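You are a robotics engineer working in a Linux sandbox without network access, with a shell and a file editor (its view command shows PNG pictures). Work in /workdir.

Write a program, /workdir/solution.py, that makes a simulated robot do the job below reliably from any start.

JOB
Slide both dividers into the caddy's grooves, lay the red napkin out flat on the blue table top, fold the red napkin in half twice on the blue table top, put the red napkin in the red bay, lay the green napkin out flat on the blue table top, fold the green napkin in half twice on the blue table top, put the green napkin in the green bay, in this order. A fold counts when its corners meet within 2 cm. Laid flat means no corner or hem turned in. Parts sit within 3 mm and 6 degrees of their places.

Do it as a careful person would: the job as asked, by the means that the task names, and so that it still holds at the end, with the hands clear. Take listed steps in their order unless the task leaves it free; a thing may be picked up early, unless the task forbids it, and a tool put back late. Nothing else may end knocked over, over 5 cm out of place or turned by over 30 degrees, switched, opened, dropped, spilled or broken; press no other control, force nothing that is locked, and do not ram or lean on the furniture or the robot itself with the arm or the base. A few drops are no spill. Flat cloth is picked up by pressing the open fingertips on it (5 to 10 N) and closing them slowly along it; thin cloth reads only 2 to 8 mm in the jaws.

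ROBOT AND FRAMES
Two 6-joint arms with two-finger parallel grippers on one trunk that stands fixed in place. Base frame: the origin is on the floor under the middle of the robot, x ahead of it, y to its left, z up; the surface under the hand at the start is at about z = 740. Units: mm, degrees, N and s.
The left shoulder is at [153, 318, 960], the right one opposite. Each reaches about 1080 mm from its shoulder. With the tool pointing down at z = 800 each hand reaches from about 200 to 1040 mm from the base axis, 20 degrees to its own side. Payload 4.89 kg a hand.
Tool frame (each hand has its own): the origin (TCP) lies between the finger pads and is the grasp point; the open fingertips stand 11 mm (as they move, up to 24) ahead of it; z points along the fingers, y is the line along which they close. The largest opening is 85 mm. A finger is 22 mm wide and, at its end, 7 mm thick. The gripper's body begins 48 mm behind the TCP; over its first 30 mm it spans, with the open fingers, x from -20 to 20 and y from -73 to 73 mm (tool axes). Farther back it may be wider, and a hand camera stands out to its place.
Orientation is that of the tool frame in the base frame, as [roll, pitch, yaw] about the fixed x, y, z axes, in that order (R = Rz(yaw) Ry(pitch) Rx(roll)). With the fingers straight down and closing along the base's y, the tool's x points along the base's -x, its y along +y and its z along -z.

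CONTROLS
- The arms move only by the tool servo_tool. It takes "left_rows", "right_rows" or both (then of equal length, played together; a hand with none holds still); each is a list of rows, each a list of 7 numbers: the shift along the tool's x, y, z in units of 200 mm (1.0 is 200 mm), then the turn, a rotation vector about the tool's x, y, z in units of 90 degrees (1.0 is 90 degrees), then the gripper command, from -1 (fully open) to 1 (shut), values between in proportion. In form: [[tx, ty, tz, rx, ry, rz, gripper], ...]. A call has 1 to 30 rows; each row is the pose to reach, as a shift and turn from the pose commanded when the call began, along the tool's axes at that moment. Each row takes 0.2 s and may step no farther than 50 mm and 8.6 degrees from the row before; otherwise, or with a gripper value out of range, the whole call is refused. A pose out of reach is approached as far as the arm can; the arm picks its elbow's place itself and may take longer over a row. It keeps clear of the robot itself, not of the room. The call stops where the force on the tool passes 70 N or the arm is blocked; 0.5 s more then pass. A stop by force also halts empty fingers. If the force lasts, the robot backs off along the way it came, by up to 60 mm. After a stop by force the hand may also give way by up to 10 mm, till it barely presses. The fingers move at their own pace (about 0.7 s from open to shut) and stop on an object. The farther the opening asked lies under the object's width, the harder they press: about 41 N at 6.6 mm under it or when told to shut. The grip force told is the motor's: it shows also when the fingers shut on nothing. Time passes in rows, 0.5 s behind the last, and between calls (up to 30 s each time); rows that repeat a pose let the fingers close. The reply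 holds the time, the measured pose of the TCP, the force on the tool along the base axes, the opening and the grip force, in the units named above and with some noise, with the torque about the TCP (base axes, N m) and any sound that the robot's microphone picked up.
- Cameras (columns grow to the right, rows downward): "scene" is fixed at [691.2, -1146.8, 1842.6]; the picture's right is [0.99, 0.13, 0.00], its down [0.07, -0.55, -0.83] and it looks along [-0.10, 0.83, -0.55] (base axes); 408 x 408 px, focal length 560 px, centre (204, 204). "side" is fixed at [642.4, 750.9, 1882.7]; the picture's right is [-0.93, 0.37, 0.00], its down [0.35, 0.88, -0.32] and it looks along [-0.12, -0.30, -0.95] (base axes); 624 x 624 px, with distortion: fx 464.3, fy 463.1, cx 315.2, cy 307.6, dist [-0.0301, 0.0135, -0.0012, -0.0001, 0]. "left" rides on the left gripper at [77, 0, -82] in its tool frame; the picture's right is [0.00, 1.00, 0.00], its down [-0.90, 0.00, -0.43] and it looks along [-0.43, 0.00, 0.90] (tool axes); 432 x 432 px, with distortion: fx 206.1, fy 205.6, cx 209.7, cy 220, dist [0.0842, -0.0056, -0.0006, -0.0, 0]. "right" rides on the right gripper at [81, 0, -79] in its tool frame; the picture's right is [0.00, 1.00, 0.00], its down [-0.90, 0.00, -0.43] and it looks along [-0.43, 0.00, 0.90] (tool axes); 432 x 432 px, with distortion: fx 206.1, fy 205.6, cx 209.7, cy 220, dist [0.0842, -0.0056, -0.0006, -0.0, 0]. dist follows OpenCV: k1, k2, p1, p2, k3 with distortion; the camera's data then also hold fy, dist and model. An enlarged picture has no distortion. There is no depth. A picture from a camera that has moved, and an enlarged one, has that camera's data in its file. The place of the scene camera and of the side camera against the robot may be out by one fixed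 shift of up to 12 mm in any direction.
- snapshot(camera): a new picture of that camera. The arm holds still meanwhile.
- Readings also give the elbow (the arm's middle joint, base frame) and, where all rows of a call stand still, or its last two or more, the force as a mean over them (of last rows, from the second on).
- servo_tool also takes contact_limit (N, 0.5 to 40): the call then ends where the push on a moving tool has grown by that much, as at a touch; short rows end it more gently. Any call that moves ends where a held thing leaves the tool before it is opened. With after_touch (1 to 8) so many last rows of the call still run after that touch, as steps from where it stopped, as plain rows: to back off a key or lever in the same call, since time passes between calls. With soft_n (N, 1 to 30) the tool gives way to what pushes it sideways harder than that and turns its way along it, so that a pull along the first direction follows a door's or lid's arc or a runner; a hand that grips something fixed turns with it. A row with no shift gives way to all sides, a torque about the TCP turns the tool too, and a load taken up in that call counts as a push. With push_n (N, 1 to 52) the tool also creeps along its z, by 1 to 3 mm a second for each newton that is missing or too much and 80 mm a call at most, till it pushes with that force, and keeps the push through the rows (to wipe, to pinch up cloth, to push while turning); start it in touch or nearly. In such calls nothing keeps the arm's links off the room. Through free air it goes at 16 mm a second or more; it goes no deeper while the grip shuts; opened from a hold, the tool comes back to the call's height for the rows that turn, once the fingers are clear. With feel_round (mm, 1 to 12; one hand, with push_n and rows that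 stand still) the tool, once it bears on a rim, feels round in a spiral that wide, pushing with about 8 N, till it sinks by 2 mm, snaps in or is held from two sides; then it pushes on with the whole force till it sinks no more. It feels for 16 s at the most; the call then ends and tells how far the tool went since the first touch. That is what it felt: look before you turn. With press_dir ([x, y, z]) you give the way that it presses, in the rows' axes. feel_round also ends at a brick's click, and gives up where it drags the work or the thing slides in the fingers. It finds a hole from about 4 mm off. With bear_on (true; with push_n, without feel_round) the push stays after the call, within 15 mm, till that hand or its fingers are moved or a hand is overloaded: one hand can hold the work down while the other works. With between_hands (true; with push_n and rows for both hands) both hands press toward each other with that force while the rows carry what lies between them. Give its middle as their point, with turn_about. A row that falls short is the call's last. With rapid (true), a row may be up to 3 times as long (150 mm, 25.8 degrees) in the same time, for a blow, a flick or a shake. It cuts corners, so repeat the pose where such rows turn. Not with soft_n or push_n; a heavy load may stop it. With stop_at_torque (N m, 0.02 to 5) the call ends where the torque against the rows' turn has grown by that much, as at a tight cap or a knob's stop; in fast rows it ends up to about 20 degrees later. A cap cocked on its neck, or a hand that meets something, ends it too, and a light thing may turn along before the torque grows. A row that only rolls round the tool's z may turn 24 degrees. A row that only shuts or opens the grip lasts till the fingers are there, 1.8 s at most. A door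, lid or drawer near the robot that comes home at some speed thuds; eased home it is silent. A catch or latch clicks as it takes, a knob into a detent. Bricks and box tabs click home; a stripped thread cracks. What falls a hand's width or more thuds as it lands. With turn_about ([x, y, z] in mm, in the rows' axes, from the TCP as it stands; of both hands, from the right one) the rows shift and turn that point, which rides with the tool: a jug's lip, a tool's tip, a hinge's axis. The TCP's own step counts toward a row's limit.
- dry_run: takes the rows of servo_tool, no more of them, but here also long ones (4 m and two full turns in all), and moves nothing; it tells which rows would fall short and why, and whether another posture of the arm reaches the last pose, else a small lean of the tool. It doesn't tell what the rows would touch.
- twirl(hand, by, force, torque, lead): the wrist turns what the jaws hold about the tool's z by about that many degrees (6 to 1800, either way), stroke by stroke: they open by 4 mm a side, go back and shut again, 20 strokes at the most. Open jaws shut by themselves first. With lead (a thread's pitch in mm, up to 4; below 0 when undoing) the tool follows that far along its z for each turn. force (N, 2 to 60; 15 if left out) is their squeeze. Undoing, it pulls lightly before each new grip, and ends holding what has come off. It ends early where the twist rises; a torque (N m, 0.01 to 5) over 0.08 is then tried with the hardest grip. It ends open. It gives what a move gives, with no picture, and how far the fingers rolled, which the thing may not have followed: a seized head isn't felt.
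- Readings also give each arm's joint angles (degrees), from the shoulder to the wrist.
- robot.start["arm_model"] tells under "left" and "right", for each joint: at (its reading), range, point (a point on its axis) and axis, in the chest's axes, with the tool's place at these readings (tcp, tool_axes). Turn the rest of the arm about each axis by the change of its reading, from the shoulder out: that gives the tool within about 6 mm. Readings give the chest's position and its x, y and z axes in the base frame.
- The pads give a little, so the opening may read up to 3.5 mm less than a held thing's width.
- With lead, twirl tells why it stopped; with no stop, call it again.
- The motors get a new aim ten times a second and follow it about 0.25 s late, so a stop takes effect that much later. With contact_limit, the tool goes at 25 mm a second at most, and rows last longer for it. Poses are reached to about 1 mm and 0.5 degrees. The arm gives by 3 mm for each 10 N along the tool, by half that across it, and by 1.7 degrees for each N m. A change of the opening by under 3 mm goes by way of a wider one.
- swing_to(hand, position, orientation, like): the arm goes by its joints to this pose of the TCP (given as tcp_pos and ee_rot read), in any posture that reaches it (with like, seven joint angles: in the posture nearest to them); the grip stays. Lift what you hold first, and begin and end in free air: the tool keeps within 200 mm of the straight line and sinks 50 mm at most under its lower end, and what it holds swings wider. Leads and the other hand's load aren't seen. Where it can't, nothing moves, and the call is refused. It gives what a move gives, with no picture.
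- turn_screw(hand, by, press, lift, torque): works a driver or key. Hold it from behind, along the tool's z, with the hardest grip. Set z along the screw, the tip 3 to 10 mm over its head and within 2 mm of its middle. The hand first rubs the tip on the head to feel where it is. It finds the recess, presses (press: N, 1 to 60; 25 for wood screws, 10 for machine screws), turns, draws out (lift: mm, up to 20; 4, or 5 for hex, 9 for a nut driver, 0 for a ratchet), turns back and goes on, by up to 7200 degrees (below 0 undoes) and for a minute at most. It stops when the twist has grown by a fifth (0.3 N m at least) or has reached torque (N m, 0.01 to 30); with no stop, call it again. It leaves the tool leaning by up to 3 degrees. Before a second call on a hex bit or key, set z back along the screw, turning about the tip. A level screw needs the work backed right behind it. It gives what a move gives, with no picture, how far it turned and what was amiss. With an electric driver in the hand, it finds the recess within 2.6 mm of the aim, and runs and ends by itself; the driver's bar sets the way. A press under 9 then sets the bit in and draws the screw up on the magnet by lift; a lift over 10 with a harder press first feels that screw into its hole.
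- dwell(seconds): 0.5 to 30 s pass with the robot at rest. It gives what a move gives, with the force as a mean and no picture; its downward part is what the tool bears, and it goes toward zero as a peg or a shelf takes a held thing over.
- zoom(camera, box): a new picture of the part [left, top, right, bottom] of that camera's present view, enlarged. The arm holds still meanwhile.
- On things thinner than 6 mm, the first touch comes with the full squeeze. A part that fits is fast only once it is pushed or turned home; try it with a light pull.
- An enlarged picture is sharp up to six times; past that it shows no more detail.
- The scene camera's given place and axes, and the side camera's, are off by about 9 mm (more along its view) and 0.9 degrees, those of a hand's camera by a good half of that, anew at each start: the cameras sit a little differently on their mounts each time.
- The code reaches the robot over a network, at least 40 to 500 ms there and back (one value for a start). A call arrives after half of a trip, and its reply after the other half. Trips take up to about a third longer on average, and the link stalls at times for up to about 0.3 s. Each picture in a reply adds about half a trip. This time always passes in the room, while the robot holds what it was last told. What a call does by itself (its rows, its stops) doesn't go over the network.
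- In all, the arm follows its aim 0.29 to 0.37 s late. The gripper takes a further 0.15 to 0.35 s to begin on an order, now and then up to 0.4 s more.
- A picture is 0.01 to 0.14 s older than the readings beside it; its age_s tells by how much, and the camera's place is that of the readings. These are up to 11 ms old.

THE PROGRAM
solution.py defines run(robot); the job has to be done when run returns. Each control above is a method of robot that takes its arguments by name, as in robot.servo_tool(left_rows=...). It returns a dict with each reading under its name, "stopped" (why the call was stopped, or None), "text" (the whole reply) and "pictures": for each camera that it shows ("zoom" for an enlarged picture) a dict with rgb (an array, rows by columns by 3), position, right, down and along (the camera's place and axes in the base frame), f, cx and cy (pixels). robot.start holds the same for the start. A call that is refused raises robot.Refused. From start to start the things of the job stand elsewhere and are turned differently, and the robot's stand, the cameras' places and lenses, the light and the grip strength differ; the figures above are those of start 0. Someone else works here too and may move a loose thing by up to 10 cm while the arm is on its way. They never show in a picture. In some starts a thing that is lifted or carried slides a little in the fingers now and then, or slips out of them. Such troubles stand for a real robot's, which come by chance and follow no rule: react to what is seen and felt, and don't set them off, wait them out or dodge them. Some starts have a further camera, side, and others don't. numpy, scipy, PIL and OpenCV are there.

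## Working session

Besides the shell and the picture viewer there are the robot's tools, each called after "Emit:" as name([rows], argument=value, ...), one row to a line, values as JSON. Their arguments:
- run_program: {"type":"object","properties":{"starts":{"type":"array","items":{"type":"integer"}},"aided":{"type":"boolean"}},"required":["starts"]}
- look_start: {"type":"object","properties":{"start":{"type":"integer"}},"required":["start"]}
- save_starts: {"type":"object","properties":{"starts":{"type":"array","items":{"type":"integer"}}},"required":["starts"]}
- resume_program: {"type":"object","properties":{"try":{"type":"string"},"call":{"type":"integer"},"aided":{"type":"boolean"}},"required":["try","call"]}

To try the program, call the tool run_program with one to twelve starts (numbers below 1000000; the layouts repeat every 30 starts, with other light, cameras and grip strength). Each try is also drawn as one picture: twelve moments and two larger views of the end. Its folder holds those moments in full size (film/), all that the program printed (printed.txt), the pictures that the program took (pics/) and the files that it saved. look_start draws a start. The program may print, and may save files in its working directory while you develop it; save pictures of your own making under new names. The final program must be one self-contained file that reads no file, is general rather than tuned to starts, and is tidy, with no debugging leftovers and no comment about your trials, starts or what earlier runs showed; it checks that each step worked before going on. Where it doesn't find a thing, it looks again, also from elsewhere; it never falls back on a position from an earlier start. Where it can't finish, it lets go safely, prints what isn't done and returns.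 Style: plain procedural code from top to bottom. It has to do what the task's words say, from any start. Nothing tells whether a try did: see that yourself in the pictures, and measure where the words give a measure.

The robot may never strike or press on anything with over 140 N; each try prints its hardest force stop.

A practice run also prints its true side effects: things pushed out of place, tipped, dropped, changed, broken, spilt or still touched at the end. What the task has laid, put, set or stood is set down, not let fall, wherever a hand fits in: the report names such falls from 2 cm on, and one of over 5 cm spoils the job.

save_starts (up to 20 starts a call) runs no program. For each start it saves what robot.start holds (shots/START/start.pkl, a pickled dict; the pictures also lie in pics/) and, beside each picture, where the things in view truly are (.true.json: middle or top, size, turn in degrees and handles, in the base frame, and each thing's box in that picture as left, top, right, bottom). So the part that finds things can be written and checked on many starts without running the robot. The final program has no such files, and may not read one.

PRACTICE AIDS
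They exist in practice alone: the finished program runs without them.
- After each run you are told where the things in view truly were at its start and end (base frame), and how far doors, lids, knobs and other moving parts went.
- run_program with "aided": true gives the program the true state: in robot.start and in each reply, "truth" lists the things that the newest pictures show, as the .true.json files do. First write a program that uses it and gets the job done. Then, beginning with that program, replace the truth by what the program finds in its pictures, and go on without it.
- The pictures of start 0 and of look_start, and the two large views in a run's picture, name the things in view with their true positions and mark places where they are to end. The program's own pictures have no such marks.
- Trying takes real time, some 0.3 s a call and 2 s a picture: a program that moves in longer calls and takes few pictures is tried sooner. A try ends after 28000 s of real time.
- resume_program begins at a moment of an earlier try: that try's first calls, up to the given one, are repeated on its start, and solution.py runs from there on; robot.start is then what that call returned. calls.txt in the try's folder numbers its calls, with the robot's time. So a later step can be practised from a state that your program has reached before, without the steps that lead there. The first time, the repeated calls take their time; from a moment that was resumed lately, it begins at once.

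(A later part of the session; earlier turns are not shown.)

```bash
cd /workdir && cat src/h_napkin.py src/i_fold.py
```

```text
# ---------------------------------------------------------------- laying a napkin out

LANE = 365  # the napkins are laid out along this line, clear of the caddy
PATIENCE = 2000  # after so many seconds no new attempt at a napkin is begun


def find_napkin(colour):
    """Find a napkin on the table and look at it closely. Returns the view, or None."""
    for attempt in range(3):
        view = survey(attempt)
        view = view and cloth_view(view['picture'], colour, *world['table'], 2.0)
        if view:
            low, high = view['outline'].min(0), view['outline'].max(0)
            view = look('left', colour, (low + high) / 2, (high - low).max() + 80)
        if view:
            return view
    return None


def corner_spot(hand, corner, inset, yaw):
    """A pinch across a corner's diagonal in which the inner finger stays this far from the tip."""
    point = corner['tip'] + inset * towards(corner['inward'])
    # A hand at the end of its reach leans so that both fingertips stay level.
    along = towards(yaw) @ unit(point - SHOULDER[hand][:2])
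    lean = lean_needed(hand, vec(point, world['z'] + 10)) / along * towards(yaw) if abs(along) > 0.75 else vec(0, 0)
    return spot(point + np.clip(lean / 2, -6, 6), wrist_yaw(hand, point, yaw), -towards(corner['inward']), lean)


def cramped(corner):
    """Whether a corner lies too near to the left shoulder for that hand to press steadily."""
    return norm(corner['tip'] + 45 * towards(corner['inward']) - SHOULDER['left'][:2]) < 425


def far_end(view, origin):
    """The corner of the napkin that is farthest from a point, with the lengths of its hems that lie free."""
    tip = view['outline'][np.argmax(norm(view['outline'] - origin))]
    for corner in find_corners(view):
        if norm(corner['tip'] - tip) < 25 and corner['score'] > 0.75:
            return dict(corner, hems=hem_lengths(view, corner))
    return dict(end_at(view, tip), hems=vec(0, 0))


def first_corner(view):
    """The corner that lies most freely, or else the point of the heap that is farthest from the robot."""
    corners = [dict(corner, hems=hem_lengths(view, corner)) for corner in find_corners(view) if corner['score'] > 0.74]
    return max([corner for corner in corners if corner['hems'].min() > 35 and not cramped(corner)],
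               key=lambda corner: min(corner['hems'].min(), 100) / 100 + trueness(view, corner, 35, 35) + corner['score'],
               default=far_end(view, SHOULDER['left'][:2]))


def draw_out(colour, corner):
    """Draw a corner out from under the folds of the heap. Returns it where it lies then, or None."""
    inward = towards(corner['inward'])
    start = corner['tip'] + 30 * inward
    end = np.clip(start - 70 * inward, world['table'][0] + (70, 330), world['table'][1] - 70)
    yaw = wrist_yaw('left', start, corner['inward'] + 90)
    shove(spot(start, yaw), [spot(end, yaw)], 4)
    view = look('left', colour, end + 60 * inward, 320)
    show('drawn', view)
    corners = [other for other in find_corners(view) if norm(other['tip'] - end + 30 * inward) < 25] if view else []
    return dict(corners[0], hems=hem_lengths(view, corners[0])) if corners else None


def first_hold(corner):
    """Where to take a corner: how far along its right and its left hem, and how much the fingers turn from its diagonal."""
    right, left = corner['hems']
    if max(right, left) > 88:
        return (58, 18, -45) if right > left + 15 else (16, 52, 45)
    return (62, 22, 0) if right > 50 else (40, 40, 0)


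def find_tail(colour, corner, shaken):
    """Trail the napkin from one corner after another until it lies at full length. Returns its far end, or None."""
    for attempt in range(3):
        along, inside, twist = first_hold(corner)
        length = norm(vec(NAPKIN - along, NAPKIN - inside)) - 21
        point = corner['tip'] + along * towards(corner['inward'] - 45) + inside * towards(corner['inward'] + 45)
        trace('note', f'g{along}/{inside}/{twist}')
        if not pinch({'left': spot(point, wrist_yaw('left', point, corner['inward'] + 90 + twist))}, 36, 2):
            return None
        view = trail('left', length, twist, shaken or attempt > 0) and look('right', colour, (500, 290), 360, 45)
        if not view:
            return None
        show('kite', view)
        corner = far_end(view, aim['left'][:2])
        found = norm(corner['tip'] - aim['left'][:2])
        trace('note', 'L%d' % found, corner['hems'].round())
        if found > 280 or attempt == 2:
            return dict(corner, gap=np.clip(found, 230, length) - 66, twist=twist)
        park('right')
        set_free('left', twist)
    return None


def find_apex(colour, tail):
    """Take the tail too and lay the napkin down as a triangle. Returns the corner at its top, or None."""
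    z, half = world['z'], tail['gap'] / 2
    if not pinch({'right': corner_spot('right', tail, 76, tail['inward'] - 90)}, 52):
        return None
    if not carry({'left': [to(by=(-15, -25, 100)), to((760, 310 + half), z + 260, tail['twist']), to((760, 330 + half))],
                  'right': [to(z=z + 100), to((760, 330 - half), z + 260, 0)]}, 35):
        return None
    for x, y, height in ((770, 330, 260), (770, 330, 228), (725, 330, 197), (500, 335, 150), (450, 340, 100), (400, 345, 20), (385, 345, 6)):
        if not carry({'left': [to((x, y + half), z + height)], 'right': [to((x, y - half), z + height)]}, 30):
            return None
    go('left', to(opening=30), to(by=(0, 0, 60)))
    view = look('left', colour, (505, 380), 360)
    show('triangle', view)
    if not view:
        return None
    top = view['outline'][np.argmax(view['outline'][:, 0])]
    apexes = [corner for corner in find_corners(view) if corner['score'] > 0.7 and corner['tip'][0] > top[0] - 35]
    apexes.sort(key=lambda apex: -apex['tip'][int(tail['twist'] > 0)])
    apexes += [corner for corner in [hem_corner(view, top)] if corner and corner['short'] < 8 and corner['skew'] < 0.3]
    apexes.append(dict(end_at(view, top), blunt=True))
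    trace('apexes', apexes)
    return next((apex for apex in apexes if 165 < norm(apex['tip'] - aim['right'][:2]) < 310), None)


def take_apex(apex):
    """Pinch the corner at the triangle's top. Where it does not lie free, a short pinch takes the upper layer alone."""
    inset, opening = (72, 30) if apex.get('blunt') else (67, 42)
    trace('note', 'blunt' if apex.get('blunt') else 'sharp')
    if norm(apex['tip'] - aim['right'][:2]) < 240:
        go('right', to(by=(0, 0, 4), lean=(15, 8)))
    return pinch({'left': corner_spot('left', apex, inset, apex['inward'] + 90)}, opening)


def hang_up(gap, x, turn):
    """Lift two corners and bring them side by side. The fingers end turned by this angle, away from each other."""
    between = aim['left'][:2] - aim['right'][:2]
    swing = wrap(90 - heading(between))
    pivot = 'left' if turn > 90 and swing > 0 else 'right'
    between = np.clip(norm(between), min(180, gap - 6), gap - 6) * towards(90 - swing / 2)
    ways = {}
    for hand, side in HANDS.items():
        yaw = wrap(-side * turn, aim[hand][3] + swing - 90, 180)
        ways[hand] = [to(aim[pivot][:2] + side * between * (hand != pivot), world['z'] + 125, aim[hand][3] + swing / 2 * (turn > 90)),
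                      to((x, LANE + side * gap / 2), world['z'] + 320, yaw, (0, 0))]
    return carry(ways, 35)


def lay_out(gap, far):
    """Hang the napkin from two corners and draw it over the table, so that these end at its far side or at its near side."""
    if far:
        turn, start = 45, 400
        way = (-45, 320, -25), (-40, 130, -25), (50, 90, -20), (245, 60, 0), (340, 50, 0), (390, 33, 0)
    else:
        turn, start = 135, 720
        way = (440, 320, 0), (435, 275, 0), (325, 225, 0), (175, 60, 0), (125, 33, 0)
    z, edge = world['z'], world['table'][0][0]
    outward = {hand: towards(side * turn) for hand, side in HANDS.items()}
    drag = {hand: [to((edge + ahead, LANE + side * gap / 2), z + height, lean=(lean, 0)) for ahead, height, lean in way]
            for hand, side in HANDS.items()}
    # The hands draw inward as they land, so that the tips that hang from the fingers fall outward.
    land = {hand: [to(), to(by=vec(-24 * out, -25)), to(), to(by=vec(24 * out, -3))] for hand, out in outward.items()}
    if not (hang_up(gap, start, turn) and carry(drag, 30) and carry(land, 12)):
        return False
    smooth_out(outward, 58, 10 if far else -10)
    return True


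def spread_out(colour, view, shaken):
    """Starting from one free corner, get hold of the opposite one, then of one beside that, and lay the napkin out."""
    corner = first_corner(view)
    trace('note', 'hems%s t%.2f/%.2f' % (corner['hems'].round(), trueness(view, corner, 30, 60), trueness(view, corner, 60, 30)))
    if corner['hems'].max() > 0 and max(trueness(view, corner, 30, 60), trueness(view, corner, 60, 30)) < 0.42:
        corner = draw_out(colour, corner)
    tail = corner and find_tail(colour, corner, shaken)
    apex = tail and find_apex(colour, tail)
    if tail and not apex and aim['left'][6] > 5:
        park('left')
        go('right', to(z=world['z'] + 160))
    return bool(apex) and take_apex(apex) and lay_out(196, far=True)


def hold_of(pair):
    """How the hands take a pair of corners, with a figure for how awkward that is."""
    hem = pair[0]['tip'] - pair[1]['tip']
    far = abs(wrap(heading(hem) - 90)) < 55
    swing = wrap(90 - heading(hem if far else -hem))
    corners, spots = dict(zip(HANDS, pair if far else pair[::-1])), {}
    for hand, corner in corners.items():
        yaw = wrap(corner['inward'] + 90, -HANDS[hand] * (45 if far else 135) - swing - 90, 180)
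        if abs(yaw - wrist_middle(hand, corner['tip'] + 67 * towards(corner['inward']))) > 170:
            yaw -= 180 * np.sign(yaw)
        spots[hand] = corner_spot(hand, corner, 67, yaw)
    lean = lean_needed('right', vec(spots['right']['point'], world['z']))
    flaws = sum(corner['short'] / 15 + 0.4 * ('sharp' not in corner) + 3 * max(0, 0.7 - corner['true']) for corner in pair)
    return dict(spots=spots, far=far, swing=swing, gap=min(norm(hem) - 92, 202),
                possible=lean < (24 if spots['right']['lean'].any() else 5) and -100 < swing < 112,
                awkward=flaws + abs(norm(hem) - NAPKIN) / 20 + abs(swing) / 200 + lean / 40 + 0.5 * cramped(corners['left']) + 0.2 * far)


def lay_again(hold):
    """Take the spread napkin by two corners and lay it out anew."""
    trace('note', '%s%d/%.1f/lean%d' % ('FAR' if hold['far'] else 'NEAR', hold['swing'], hold['awkward'], norm(hold['spots']['right']['lean'])))
    move({hand: [to(place['point'] + (0, 30 * HANDS[hand]), world['z'] + 200, place['yaw'])] for hand, place in hold['spots'].items()})
    return pinch(hold['spots'], 42) and lay_out(hold['gap'], hold['far'])


def uncurl(corner, lowest):
    """Take a corner that stands up and bend its crease the other way. Returns whether there was such a corner."""
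    z, inward = world['z'], towards(corner['inward'])
    hinge = corner['tip'] + max(corner['short'], 12) * inward
    yaw = wrap(corner['inward'] - 90, -90, 180)
    go('left', to(hinge + 8 * inward, z + 70, yaw, (0, 0), 44), to(z=z + 35))
    settle('left', within=0.7)
    go('left', to(z=z + 3 - tip_rise(44)), step=8)
    go('left', to(hinge + inward, z + 3, opening=0), to(), to(), to(), step=2)
    caught = holds_cloth('left')
    trace('uncurl', '%s^%s' % (reading('left', 'gripper_width'), lowest))
    if caught:
        arc = [to(hinge + ahead * inward, z + height) for ahead, height in ((20, 32), (45, 42), (75, 25))]
        go('left', *arc, to(hinge + 85 * inward, z + lowest), to(), *arc[::-1], to(opening=24), to(), to(hinge - 15 * inward), step=10)
    go('left', to(z=z + 60))
    return caught


def iron_out(corner):
    """Hold the cloth with one fingertip and stroke a corner that is turned up outward with the other."""
    inward = towards(corner['inward'])
    point = corner['tip'] + (30 + 2 * corner['short']) * inward
    place = spot(point, wrap(corner['inward'] - 90, -90, 180), -inward)
    if hover({'left': place}, 4):
        openings = np.arange(4, min(32 + 2 * corner['short'], 85), 3)
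        go('left', *finger_path(place, [4], 1.5), step=4)
        go('left', *[dict(waypoint, lean=2 * -inward) for waypoint in finger_path(place, openings, 1)], to(), to())
        go('left', to(by=(0, 0, 40), lean=(0, 0)), step=15)
    trace('note', 'I')


def stroke_down(corner, height):
    """Come down on a corner that is turned under while moving inward, so that its tip falls outward."""
    z, inward = world['z'], towards(corner['inward'])
    top = corner['tip'] + (corner['short'] + 4) * inward
    go('left', to(top - 12 * inward, z + 70, wrap(corner['inward'], -90, 180), (0, 0), 6), to(z=z + height + 8))
    settle('left', within=0.7)
    go('left', to(top, z + height), to(top + 18 * inward, z + 0.75 * height), to(top + 40 * inward, z - 1), step=3)
    go('left', to(top + 5 * inward), to(by=(0, 0, 40)), step=8)
    trace('note', 'S')


def hem_height(view, corner):
    """How high the two hems lie just behind a corner that ends short."""
    go('left', to(by=vec(90 * towards(wrap(corner['inward'] + 90, 90 if corner['tip'][0] > 600 else -90, 180)), 0)))
    pictures = view['picture'], photo('left', square(corner['tip'] + 30 * towards(corner['inward']), 140, world['z']))
    show('side', view)
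    along, inside = np.mgrid[0:24, 3:12].reshape(2, -1, 1)
    return np.mean([height_of(pictures, corner['tip'] + (along + 1.6 * corner['short']) * towards(corner['inward'] + turn)
                              + inside * towards(corner['inward'] - turn)) for turn in (-45, 45)])


def mend_corner(colour, corner, tries):
    """Look at a corner of the spread napkin from above and turn it out if need be. Returns it as it lies then, or None."""
    near, inward, strokes = corner['tip'], corner['inward'], 0
    for attempt in range(tries + 1):
        view = look('left', colour, near + 46 * towards(inward), 240, wrist_yaw('left', near, inward))
        corner = view and hem_corner(view, near)
        show('corner', view); trace('corner', corner)
        if not corner or not 7 < corner['short'] < 42 or attempt == tries:
            break
        height = hem_height(view, corner)
        trace('note', 'h%.1f' % height)
        if height > 4.9:
            stroke_down(corner, height + 3)
        elif strokes:
            uncurl(corner, (8, 4, 2)[min(strokes - 1, 2)])
        else:
            iron_out(corner)
        strokes += height <= 4.9
    return corner


def is_box(view, axis, sizes, over, under, fill=0.93):
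    """Whether the napkin's outline fills a box of about these sizes."""
    view['box'] = box = fit_box(view, axis)
    trace('box', box, view['area'] * NAPKIN ** 2 / np.prod(box[2]))
    fits = ((box[2] < vec(sizes) + over) & (box[2] > vec(sizes) - under)).all()
    return fits and view['area'] * NAPKIN ** 2 > fill * np.prod(box[2])


def box_corners(view, *turns):
    """Corners of the box round a spread napkin, by the headings that lead inward from them."""
    middle, axis, sizes = view['box']
    return [dict(tip=middle - norm(sizes) / 2 * towards(axis + turn), inward=axis + turn) for turn in turns]


def is_smooth(view):
    """Whether the napkin lies open in the lane as a square without ridges."""
    square = is_box(view, 0, (NAPKIN, NAPKIN), 15, 12) and view['area'] > 0.96
    trace('note', 'r%d' % ((rumple(view) > 0.15).sum() / 100))
    middle, axis, _ = view['box']
    return square and (rumple(view) > 0.15).sum() < 4500 and abs(axis) < 15 and (abs(middle - (595, LANE)) < (85, 45)).all()


def lay_flat(colour):
    """Lay a napkin out flat. Returns a view of it, or None."""
    again = 0
    for attempt in range(20):
        view = find_napkin(colour)
        show('heap' if not view or view['area'] < 0.7 else 'laid', view)
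        if not view:
            return None
        if is_smooth(view) and not V.get('force'):
            corners = [mend_corner(colour, corner, 3) for corner in box_corners(view, -45, 45, 135, -135)]
            view = look('left', colour, view['box'][0], 400)
            show('flat', view)
            if not view:
                continue
            if is_smooth(view) and all(corner and corner['short'] < 11.5 for corner in corners):
                return view
        if world['reply']['clock'] > PATIENCE:
            break
        holds = [hold for hold in map(hold_of, sound_pairs(view)) if hold['possible'] and view['area'] > 0.58]
        if holds and V.get('force'): want = V.pop('force'); holds = [h for h in holds if abs(h['swing'] - want) < 30] or holds
        again = again + 1 if holds and again < 4 else 0
        if again:
            laid = lay_again(min(holds, key=lambda hold: hold['awkward']))
        else:
            laid = spread_out(colour, view, attempt > 0)
        if not laid:
            put_down()
    return None


# ---------------------------------------------------------------- folding and stowing

BENCH = 735  # along this line the left hand can lie low beside the table's edge


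def fold_once(colour, view):
    """Pinch the flat napkin up along its middle and lay it over. Returns a view of the strip, or None."""
    left, right = midline(view)
    axis = heading(left - right)
    left, right = left - 14 * towards(axis), right + 14 * towards(axis)
    trace('fold 1 at', left, right)
    if not pinch({'left': spot(left, axis - 180), 'right': spot(right, axis)}, 36, 1):
        return None
    gap, edge = norm(left - right), world['table'][0][0]
    if not carry(abreast(gap, ((left + right) / 2, 165, axis), ((edge - 30, LANE), 165, 90, -25, 0)), 25):
        return None
    state('hang 1')
    way = [((edge + ahead, LANE), height, 90, lean, 0)
           for ahead, height, lean in ((-20, 30, -25), (15, 18, -25), (185, 12, -25), (265, 12, -14), (285, 9, -12))]
    if not carry(abreast(gap, *way), 18):
        return None
    go_all(HANDS, to(opening=20, by=(0, 0, 4)), to(), to(by=(8, 0, 3)), to(by=(25, 0, 2)), to(by=(5, 0, 50)), step=8)
    park('right')
    view = look('left', colour, (edge + 230, LANE), 380)
    show('strip', view); state('strip')
    return view if view and is_box(view, 90, (NAPKIN + 6, NAPKIN / 2 + 5), 9, 14) else None


def release(hand):
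    """Open a leaning hand a little and draw it back along its fingers."""
    back = -told[hand][1][:, 2]
    go(hand, to(opening=16), to(), to(), to(by=30 * back), step=6)
    go(hand, to(by=40 * back), to(z=world['z'] + 130, lean=(0, 0)))


def clamp(point, least):
    """With the hand lying low beside the table, bring one finger up under the cloth's end and shut the other on it."""
    z, lean = world['z'], 60
    along, across = towards(lean - 90), towards(lean)

    def lower_tip_at(ahead, height, opening):
        x, height = vec(point[0] + ahead, z + height) + tip_rise(opening) * along + opening / 2 * across
        return to((x, point[1]), height, opening=opening)

    stopped = go('left', to(z=z + 170, opening=80), to(point - (50, 0), z + 150, 90, (0, 0)), to(z=z + 80, lean=(lean, 0)),
                 lower_tip_at(-70, -45, 80), lower_tip_at(-10, -45, 80))
    if not stopped:
        settle('left', within=1.0)
        stopped = go('left', lower_tip_at(0, -38, 80), lower_tip_at(0, 1, 50), step=6, contact_limit=12)
    state('lifted')
    if not stopped:
        tighten(['left'], go('left', to(), *[lower_tip_at(0, 1, opening) for opening in range(42, -1, -7)], to(), to(), to()))
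    state('clamped')
    trace('note', 's%s' % reading('left', 'gripper_width'))
    if not stopped and least < reading('left', 'gripper_width') < 14:
        return True
    go('left', to(opening=max(aim['left'][6], 40)), to(), to(), to(by=(-60, 0, 0)), step=8)
    go('left', to(z=z + 170, lean=(0, 0)))
    return False


def align_strip(colour, goal):
    """Shove the strip till it lies straight at the goal, one end over the table's edge. Returns a view of it, or None."""
    for attempt in range(5):
        view = look('left', colour, goal + (20, 0), 360)
        show('along', view); state('along')
        if not view or not is_box(view, 0, (NAPKIN - 30, NAPKIN / 2 + 8), (60, 20), (60, 20), 0.85):
            break
        middle, axis, sizes = view['box']
        middle, bent = middle + (sizes[0] - NAPKIN - 6) / 2 * towards(axis), (rumple(view) > 0.15).sum()
        trace('note', 'a%d r%d' % (axis, bent / 100), (middle - goal).round())
        if bent > 9000 and attempt < 2:
            end = middle + 105 * towards(axis)
            shove(spot(end, axis), [spot(vec(min(end[0] + 35, goal[0] + 135), end[1]), axis / 2)], 84)
        elif abs(axis) > 5 or (abs(middle - goal) > (8, 18)).any():
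            shove(spot(middle - 40 * towards(axis), axis - 90), [spot(goal - (40, 0), -90)], 84)
        else:
            return view
    return None


def hem_offset(view, ahead):
    """How far the strip's left hem lies from its middle line, at a place this far along it."""
    middle, axis, _ = view['box']
    offsets = view['outline'] - middle
    near = abs(offsets @ towards(axis) - ahead) < 20
    return np.percentile(offsets[near] @ towards(axis + 90), 75) - 3


def fold_twice(colour, view):
    """Slide the strip's end over the table's edge, take it there and lay it on the other end. Returns a view of the packet."""
    z, edge, inset = world['z'], world['table'][0][0], 58
    middle, axis, _ = view['box']
    goal = vec(edge + 127, BENCH + inset - NAPKIN / 4)
    way = (548, LANE + 20), (500, 490), goal + (18, -100), goal + (10, 0), goal
    shove(spot(middle, axis - 90), [spot(place, -90) for place in way], 84)
    for _ in range(3):
        view = align_strip(colour, goal)
        if not view:
            return None
        middle, axis, sizes = view['box']
        along, across = towards(axis), towards(axis + 90)
        corner = middle + (sizes[0] / 2 - 3) * along + hem_offset(view, 105) * across
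        point = middle + (hem_offset(view, -105) - inset) * across
        point += (edge - 7 - point[0]) / along[0] * along
        trace('turn', corner, point, axis, sizes)
        if not clamp(point, 1.3):
            continue
        end = corner - (NAPKIN + 7 - (corner - point) @ along) * along - inset * across
        way = [to(point + part * (end - point), z + rise, 90 + 2 * axis * part, (lean, 0))
               for part, rise, lean in ((0.06, 45, 55), (0.2, 90, 35), (0.45, 122, 5), (0.72, 105, -20), (0.92, 58, -35), (1, 22, -35))]
        if all(carry({'left': [waypoint]}, 15) for waypoint in way):
            release('left')
        else:
            go('left', to(opening=40), to(), to(z=z + 170, lean=(0, 0)))
        view = look('left', colour, corner - 75 * (along + across), 260)
        show('packet', view); state('packet')
        if view and is_packet(view, 0):
            return view
    return None


def is_packet(view, axis, fill=0.96):
    return is_box(view, axis, (NAPKIN / 2 + 5, NAPKIN / 2 + 5), 11, 11, fill)


def align_packet(colour, goal):
    """Shove the packet till its four corners jut out over the table's edge. Returns whether they do."""
    for _ in range(3):
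        view = look('left', colour, goal, 260)
        show('edge', view); state('shoved')
        if not view or not is_packet(view, 45, 0.85):
            break
        middle, axis, _ = view['box']
        trace('note', 'a%d' % axis, (middle - goal).round())
        if abs(axis - 45) < 8 and (abs(middle - goal) < (7, 10)).all():
            return True
        shove(spot(middle, axis + 135), [spot(goal, 180)], 64)
    return False


def lay_in_bay(colour, point, length):
    """Lift the clamped packet off the table and lay it in its bay. Returns whether it stayed in the hand till then."""
    z, inward = world['z'], towards(0)
    arc = [to(point + length * (1 - towards(pitch)[0]) * inward, z + length * towards(pitch)[1], lean=(90 - pitch) * inward)
           for pitch in (32, 48, 65)]
    turn = wrap(world['caddy'][3], -90, 180)
    far = bay_middle(world['caddy'], colour)[:2] + 110 * towards(turn - 45)
    way = [to(far - back * length * towards(turn - 45), z + 8 + max(height * length, 20), turn + 45, 30 * back * towards(turn - 45))
           for back, height in ((0, 1.35), (0, 1.35), (0, 1), (0.19, 0.9), (0.43, 0.7), (0.67, 0.45), (0.86, 0.24), (0.96, 0))]
    if not (carry({'left': [*arc, to(point + length * inward, z + length + 70, lean=(0, 0))]}, 25)
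            and carry({'left': [to((far[0], 330)), *way[:2]]}, 30) and carry({'left': way[2:]}, 15)):
        return False
    state('in')
    release('left')
    return True


def lies_in_bay(colour):
    """Look into a bay. Returns a view of the folded napkin in it, or None."""
    view = bay_view(photo_from_above('left', bay_middle(world['caddy'], colour)[:2], 260), colour)
    show('bay', None); state('bay')
    return view if view and is_box(view, wrap(world['caddy'][3], -90, 180), (NAPKIN / 2 + 5,) * 2, 22, 14, 0.97) else None


def pat_down(view):
    """Press the folded napkin's four corners flat in the bay."""
    corner, = box_corners(view, -45)
    go('left', to(corner['tip'] + 17 * towards(corner['inward']), world['z'] + 90, corner['inward'], opening=0))
    go('left', to(z=world['caddy'][2] + 25))
    go('left', to(z=world['caddy'][2]), step=4, contact_limit=5)
    go('left', to(), to(), to(by=(0, 0, 20)), step=8)
    go('left', to(z=world['z'] + 130))


def stow(colour, view):
    """Take the folded napkin by its four corners and lay it in its bay. Returns whether it lies there."""
    point, diagonal, bite = vec(world['table'][0][0] - 7, BENCH), NAPKIN / 2 * np.sqrt(2), 30
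    check_caddy()
    trace('caddy', world['caddy'])
    corner, = box_corners(view, -135)
    start, yaw = corner['tip'] + 89 * towards(corner['inward']), corner['inward'] + 180
    way = [spot(point + offset, 180) for offset in ((120, -20), (95, 0), (55, 0))]
    shove(spot(start, yaw), [spot(start - (50, 0), yaw), *way], 64)
    for _ in range(3):
        if not align_packet(colour, point + (diagonal / 2 - bite, 0)):
            break
        if clamp(point, 2.5):
            view = lay_in_bay(colour, point, diagonal - bite) and lies_in_bay(colour)
            if view:
                pat_down(view)
            return bool(view and lies_in_bay(colour))
    return False


def fish_out(colour):
    """If a napkin lies in or on the caddy, pinch it up and lay it on the table."""
    for shift in (0, 25, -25):
        view = caddy_view()
        tint = felt_colour(view['rgb'], colour)
        checks = ndimage.binary_opening((tint > 0.12) & (tint < 0.5) & view['seen'] & (beyond_caddy(view['places']) < 0), np.ones((3, 3)))
        checks &= ndimage.maximum_filter(view['rgb'][..., 2] > 0.75 * view['rgb'][..., 1], 5) & ndimage.maximum_filter(abs(tint) < 0.08, 13)
        trace('note', 'fish%d' % checks.sum())
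        if checks.sum() < 250:
            return
        middle = np.median(view['places'][checks], axis=0)
        bay = min((bay_middle(world['caddy'], other)[:2] for other in SIDE), key=lambda place: norm(place - middle))
        go('left', to(bay + np.clip(middle + shift - bay, -35, 35), world['z'] + 110, -90, opening=56))
        go('left', to(z=world['caddy'][2] - 1 - tip_rise(56)), step=5, contact_limit=6)
        go('left', *[to(z=aim['left'][2] + tip_rise(56) - tip_rise(opening), opening=opening) for opening in range(50, -1, -5)], to(), to())
        if holds_cloth('left'):
            go('left', to(z=world['z'] + 430), step=20)
        put_down()


def fold_and_stow(colour):
    """Lay a napkin out, fold it twice and put it in its bay, from the beginning again if a step fails."""
    for _ in range(4):
        view = lay_flat(colour)
        if not view and not find_napkin(colour):
            fish_out(colour)
        view = view and fold_once(colour, view)
        view = view and fold_twice(colour, view)
        if view and stow(colour, view):
            return True
        put_down()
        if view:
            fish_out(colour)
    return False
```

```bash
cd /workdir && cat src/a_motion.py src/b_camera.py src/d_table.py
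```

```text
import cv2
import numpy as np
from scipy import ndimage, optimize
from scipy.spatial.transform import Rotation

HANDS = {'left': 1, 'right': -1}  # with the sign of y on each hand's side
SHOULDER = {'left': np.array([60.0, 420.0, 960.0]), 'right': np.array([60.0, -420.0, 960.0])}
TIP = 24.0  # the shut fingertips stand this far ahead of the TCP

world = {}  # the robot, its last reply and what has been measured
aim = {}    # per hand: fingertip x, y, z, yaw, lean along x, lean along y, opening
told = {}   # per hand: the tool pose last commanded


# ---------------------------------------------------------------- geometry

def vec(*parts):
    return np.hstack(parts).astype(float)


def norm(v):
    return np.linalg.norm(v, axis=-1)


def unit(v):
    return np.asarray(v, float) / norm(v)


def cross(a, b):
    return a[..., 0] * b[..., 1] - a[..., 1] * b[..., 0]


def heading(v):
    return np.degrees(np.arctan2(v[1], v[0]))


def towards(angle):
    return vec(np.cos(np.radians(angle)), np.sin(np.radians(angle)))


def wrap(angle, low=-180, period=360):
    return (angle - low) % period + low


# ---------------------------------------------------------------- moving

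def reading(hand, name):
    return world['reply'][f'{hand}_{name}']


def measured_pose(hand):
    turn = Rotation.from_euler('xyz', reading(hand, 'ee_rot'), degrees=True)
    return vec(reading(hand, 'tcp_pos')), turn.as_matrix()


def tip_rise(opening):
    """How far open fingertips stand behind shut ones."""
    return TIP + 32.6 - np.sqrt(57.15 ** 2 - (opening / 2 - 4.9) ** 2)


def leaning(lean):
    return Rotation.from_rotvec([lean[1], -lean[0], 0], degrees=True)


def wrist_middle(hand, place):
    """The yaw at which the wrist is in the middle of its range, with the hand at this place."""
    out = place - SHOULDER[hand][:2]
    return heading(out) + np.degrees(np.arcsin(127 / norm(out))) * HANDS[hand]


def wrist_yaw(hand, place, yaw):
    """The yaw, or the nearest to it, that the wrist can take at this place."""
    middle = wrist_middle(hand, place)
    return middle + np.clip(wrap(yaw - middle), -163, 163)


def lean_needed(hand, place):
    """How far the hand has to lean outward to reach this place."""
    tilts = np.radians(np.arange(0, 35, 0.25))
    ahead = np.sqrt(norm(place[:2] - SHOULDER[hand][:2]) ** 2 - 127 ** 2) - 266 * np.sin(tilts) - 100 * np.cos(tilts)
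    above = place[2] + 266 * np.cos(tilts) - 100 * np.sin(tilts) - SHOULDER[hand][2]
    return np.degrees(tilts[np.argmax(vec(np.hypot(ahead, above)[:-1], 0) < 810)])


def tool_pose(hand, goal):
    """The TCP pose for an aim. The hand leans outward where it would not reach upright."""
    out, need = unit(goal[:2] - SHOULDER[hand][:2]), lean_needed(hand, goal)
    lean = goal[4:6] + (out * max(0, need - goal[4:6] @ out) if need else 0)
    yaw = np.clip(goal[3], *(wrist_middle(hand, goal[:2]) + vec(-166, 166)))
    axes = (leaning(lean) * Rotation.from_euler('z', yaw, degrees=True)).as_matrix() * [-1, 1, -1]
    return goal[:3] - axes[:, 2] * TIP, axes


def take_stock(hand):
    """Make the aim what the arm really does."""
    told[hand] = place, axes = measured_pose(hand)
    fingers = axes[:, 2]
    lean = fingers[:2] / max(norm(fingers[:2]), 1e-9) * np.degrees(np.arccos(min(1, -fingers[2])))
    upright = leaning(lean).inv().apply(axes[:, 1])
    joints = reading(hand, 'joint angles')
    wound = (joints[6] - joints[0]) * HANDS[hand]
    opening = aim[hand][6] if hand in aim else min(85, reading(hand, 'gripper_width'))
    aim[hand] = vec(place + fingers * TIP, wrap(heading(upright) - 90, wound - 180), lean, opening)


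def play(paths, **options):
    """Run the hands through lists of aims. Returns why they ended early, or None."""
    for first in range(0, len(next(iter(paths.values()))), 30):
        rows = {}
        for hand, path in paths.items():
            start, start_axes = told[hand]
            rows[hand + '_rows'] = []
            for aim[hand] in path[first:first + 30]:
                told[hand] = place, axes = tool_pose(hand, aim[hand])
                turn = Rotation.from_matrix(start_axes.T @ axes).as_rotvec(degrees=True)
                grip = np.clip(1 - 2 * aim[hand][6] / 85, -1, 1)
                rows[hand + '_rows'].append(vec(start_axes.T @ (place - start) / 200, turn / 90, grip).tolist())
        world['reply'] = world['robot'].servo_tool(**rows, **options)
        short = 'out of reach' in world['reply']['text']
        if world['reply']['stopped'] or short:
            for hand in paths:
                take_stock(hand)
            return world['reply']['stopped'] or 'out of reach'
    return None


def to(at=None, z=None, yaw=None, lean=None, opening=None, by=None):
    """A waypoint; what is left out stays as it is."""
    return dict(at=at, z=z, yaw=yaw, lean=lean, opening=opening, by=by)


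def reached(start, waypoint):
    goal = start.copy()
    for key, part in (('at', slice(0, 2)), ('z', 2), ('yaw', 3), ('lean', slice(4, 6)), ('opening', 6)):
        if waypoint[key] is not None:
            goal[part] = waypoint[key]
    if waypoint['by'] is not None:
        goal[:3] += waypoint['by']
    return goal


def rows_allowed(hand, path):
    poses = [tool_pose(hand, goal) for goal in path]
    return all(norm(a[0] - b[0]) < 47 and Rotation.from_matrix(a[1].T @ b[1]).magnitude() < np.radians(7.8)
               for a, b in zip(poses, poses[1:]))


def move(ways, step=45, **options):
    """Move the hands together through their waypoints, by at most step mm a row."""
    paths = {hand: [aim[hand]] for hand in ways}
    for k in range(max(map(len, ways.values()))):
        legs = {hand: (paths[hand][-1], reached(paths[hand][-1], way[k] if k < len(way) else to()))
                for hand, way in ways.items()}
        count = max(1, *(int(np.ceil(norm(b[:3] - a[:3]) / step - 1e-6)) for a, b in legs.values()))
        while not all(rows_allowed(hand, np.linspace(a, b, count + 1)) for hand, (a, b) in legs.items()):
            count += 1
        for hand, (a, b) in legs.items():
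            paths[hand] += list(np.linspace(a, b, count + 1)[1:])
    return play({hand: path[1:] for hand, path in paths.items()}, **options)


def go(hand, *waypoints, **options):
    return move({hand: waypoints}, **options)


def go_all(hands, *waypoints, **options):
    return move({hand: waypoints for hand in hands}, **options)


def settle(*hands, within=0.4):
    """Take out the small difference between the aims and the measured poses."""
    goals = {hand: [aim[hand]] for hand in hands}
    for _ in range(4):
        for hand in hands:
            take_stock(hand)
        errors = [norm(aim[hand][:3] - goals[hand][0][:3]) for hand in hands]
        if max(errors) < within:
            aim.update({hand: goals[hand][0] for hand in hands})
            return
        play(goals)


# ---------------------------------------------------------------- cameras

def project(picture, points):
    local = (np.asarray(points, float) - picture['position']) @ picture['axes']
    return local[..., :2] / np.maximum(local[..., 2:], 1e-3) * picture['f'] + picture['centre']


def corrected(picture, error):
    """The picture with its camera shifted and turned by the error of the mount."""
    return dict(picture, position=picture['position'] + picture['axes'] @ error[:3],
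                axes=picture['axes'] @ Rotation.from_rotvec(error[3:], degrees=True).as_matrix())


def camera_data(shot):
    return dict(rgb=np.ascontiguousarray(shot['rgb']), position=vec(shot['position']), f=shot['f'],
                axes=np.array([shot['right'], shot['down'], shot['along']], float).T, centre=vec(shot['cx'], shot['cy']) - 0.5)


def note_camera(hand, shot):
    """Keep the hand camera's data in the tool's frame."""
    place, axes = measured_pose(hand)
    camera = camera_data(shot)
    world['camera', hand] = dict(camera, position=axes.T @ (camera['position'] - place), axes=axes.T @ camera['axes'])
    world['error', hand] = np.zeros(6)


def photo(hand, points=None):
    """An enlarged picture of the hand camera that takes in these points, or else its whole view."""
    camera = world['camera', hand]
    width = len(camera['rgb'])
    box = [0, 0, width, width]
    place, axes = measured_pose(hand)
    if points is not None:
        pixels = np.clip(project(camera, (np.asarray(points) - place) @ axes), 0, width)
        half = np.clip(np.ptp(pixels, axis=0).max() / 2 + 4, 30, width / 2)
        middle = np.clip((pixels.min(0) + pixels.max(0)) / 2, half, width - half)
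        box = [int(v) for v in vec(middle - half, middle + half)]
    shot = world['robot'].zoom(camera=hand, box=box)['pictures']['zoom']
    picture = corrected(camera_data(shot), world['error', hand])
    picture['fingers'] = project(picture, place + axes @ vec(15, 0, TIP - tip_rise(aim[hand][6])))[1]
    return picture


def square(centre, size, z):
    return [vec(vec(centre) + size / 2 * vec(i, j), z) for i in (-1, 1) for j in (-1, 1)]


def on_plane(picture, pixels, z):
    """Where the rays through these pixels meet the level plane at height z."""
    flat = (np.asarray(pixels, float) - picture['centre']) / picture['f']
    rays = flat @ picture['axes'][:, :2].T + picture['axes'][:, 2]
    return picture['position'][:2] + rays[..., :2] * (z - picture['position'][2]) / rays[..., 2:]


def top_view(picture, low, high, z, step=1.0):
    """The picture redrawn from straight above on the plane at height z; rows run along x."""
    x, y = np.meshgrid(np.arange(low[0], high[0], step), np.arange(low[1], high[1], step), indexing='ij')
    pixels = project(picture, np.stack([x, y, np.full(x.shape, z)], -1)).astype(np.float32)
    rgb = cv2.remap(picture['rgb'].astype(np.float32), pixels[..., 0], pixels[..., 1], cv2.INTER_LINEAR,
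                    borderMode=cv2.BORDER_REPLICATE)
    seen = ((pixels >= 0) & (pixels <= len(picture['rgb']) - 1)).all(-1)
    return dict(rgb=rgb, seen=seen, origin=vec(low), step=step, places=np.stack([x, y], -1), pixels=pixels)


def sample(view, layer, points):
    index = (np.asarray(points) - view['origin']) / view['step']
    return ndimage.map_coordinates(layer, [index[..., 0], index[..., 1]], order=1, mode='nearest')


def largest(mask):
    labels, count = ndimage.label(mask)
    return labels == 1 + np.argmax(np.bincount(labels.ravel(), minlength=2)[1:]) if count else mask


def outline(mask):
    """The outer border of a mask as (column, row) pairs."""
    borders = cv2.findContours(mask.astype(np.uint8), cv2.RETR_EXTERNAL, cv2.CHAIN_APPROX_NONE)[0]
    return max(borders, key=len)[:, 0].astype(float)


# ---------------------------------------------------------------- the table

AREA = vec(250, -250), vec(1000, 950)  # what is searched in front of the robot


def warmth(view):
    """About 0 on the blue table, 0.2 on white cloth and 0.4 on wood, whatever the camera's colour cast."""
    red, green, blue = np.moveaxis(cv2.GaussianBlur(view['rgb'], (0, 0), 0.6) + 3, -1, 0)
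    warm = (red - blue) / (red + blue) + 0.15 * np.clip((red - 240) / 15, 0, 1)
    lit = view['seen'] & (green > 0.4 * np.median(green[view['seen'] | ~view['seen'].any()])) & (green < 1.35 * blue)
    if not lit.any():
        return warm
    bluest = np.percentile(warm[lit], 10)
    return warm - np.median(warm[lit & (warm < bluest + 0.08)])


def on_table(places, margin=0):
    return ((places > world['table'][0] + margin) & (places < world['table'][1] - margin)).all(-1)


def park(hand):
    side = 1 if hand == 'left' else -1
    go(hand, to(z=max(aim[hand][2], world['z'] + 130), lean=(0, 0)))
    go(hand, to((440, 130 + 480 * side), world['z'] + 320, 0, (0, 0)))


def survey(attempt=0):
    """A top view of the whole table with the left camera. Notes its edges and the caddy, and returns it, or None."""
    if aim['right'][1] > -300:
        park('right')
    place = vec(520, 350) + [(0, 0), (-30, -110), (-30, 110)][attempt % 3]
    go('left', to(z=max(aim['left'][2], world['z'] + 260)), to(place, world['z'] + 480, 0, (0, 0), 85))
    picture = photo('left')
    view = top_view(picture, *AREA, world['z'], 3.0)
    view['picture'] = picture
    view['bare'] = largest(ndimage.binary_opening((warmth(view) < 0.09) & view['seen'], iterations=2))
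    if view['bare'].sum() * view['step'] ** 2 < 100000:
        return None
    world['table'] = np.percentile(view['places'][view['bare']], [0.1, 99.9], axis=0)
    caddy = spot_caddy(view)
    if 'caddy' not in world and caddy is not None:
        world['caddy'] = caddy
    return view


def find_bearings():
    """Measure the table, the caddy and both hand cameras."""
    world['z'] = 740.0
    for attempt in range(3):
        world.pop('caddy', None)
        if survey(attempt) is not None and 'caddy' in world and calibrate('left'):
            park('left')
            done = calibrate('right')
            park('right')
            if done and check_caddy():
                world['empty caddy'] = caddy_view()
                return True
    return False
```

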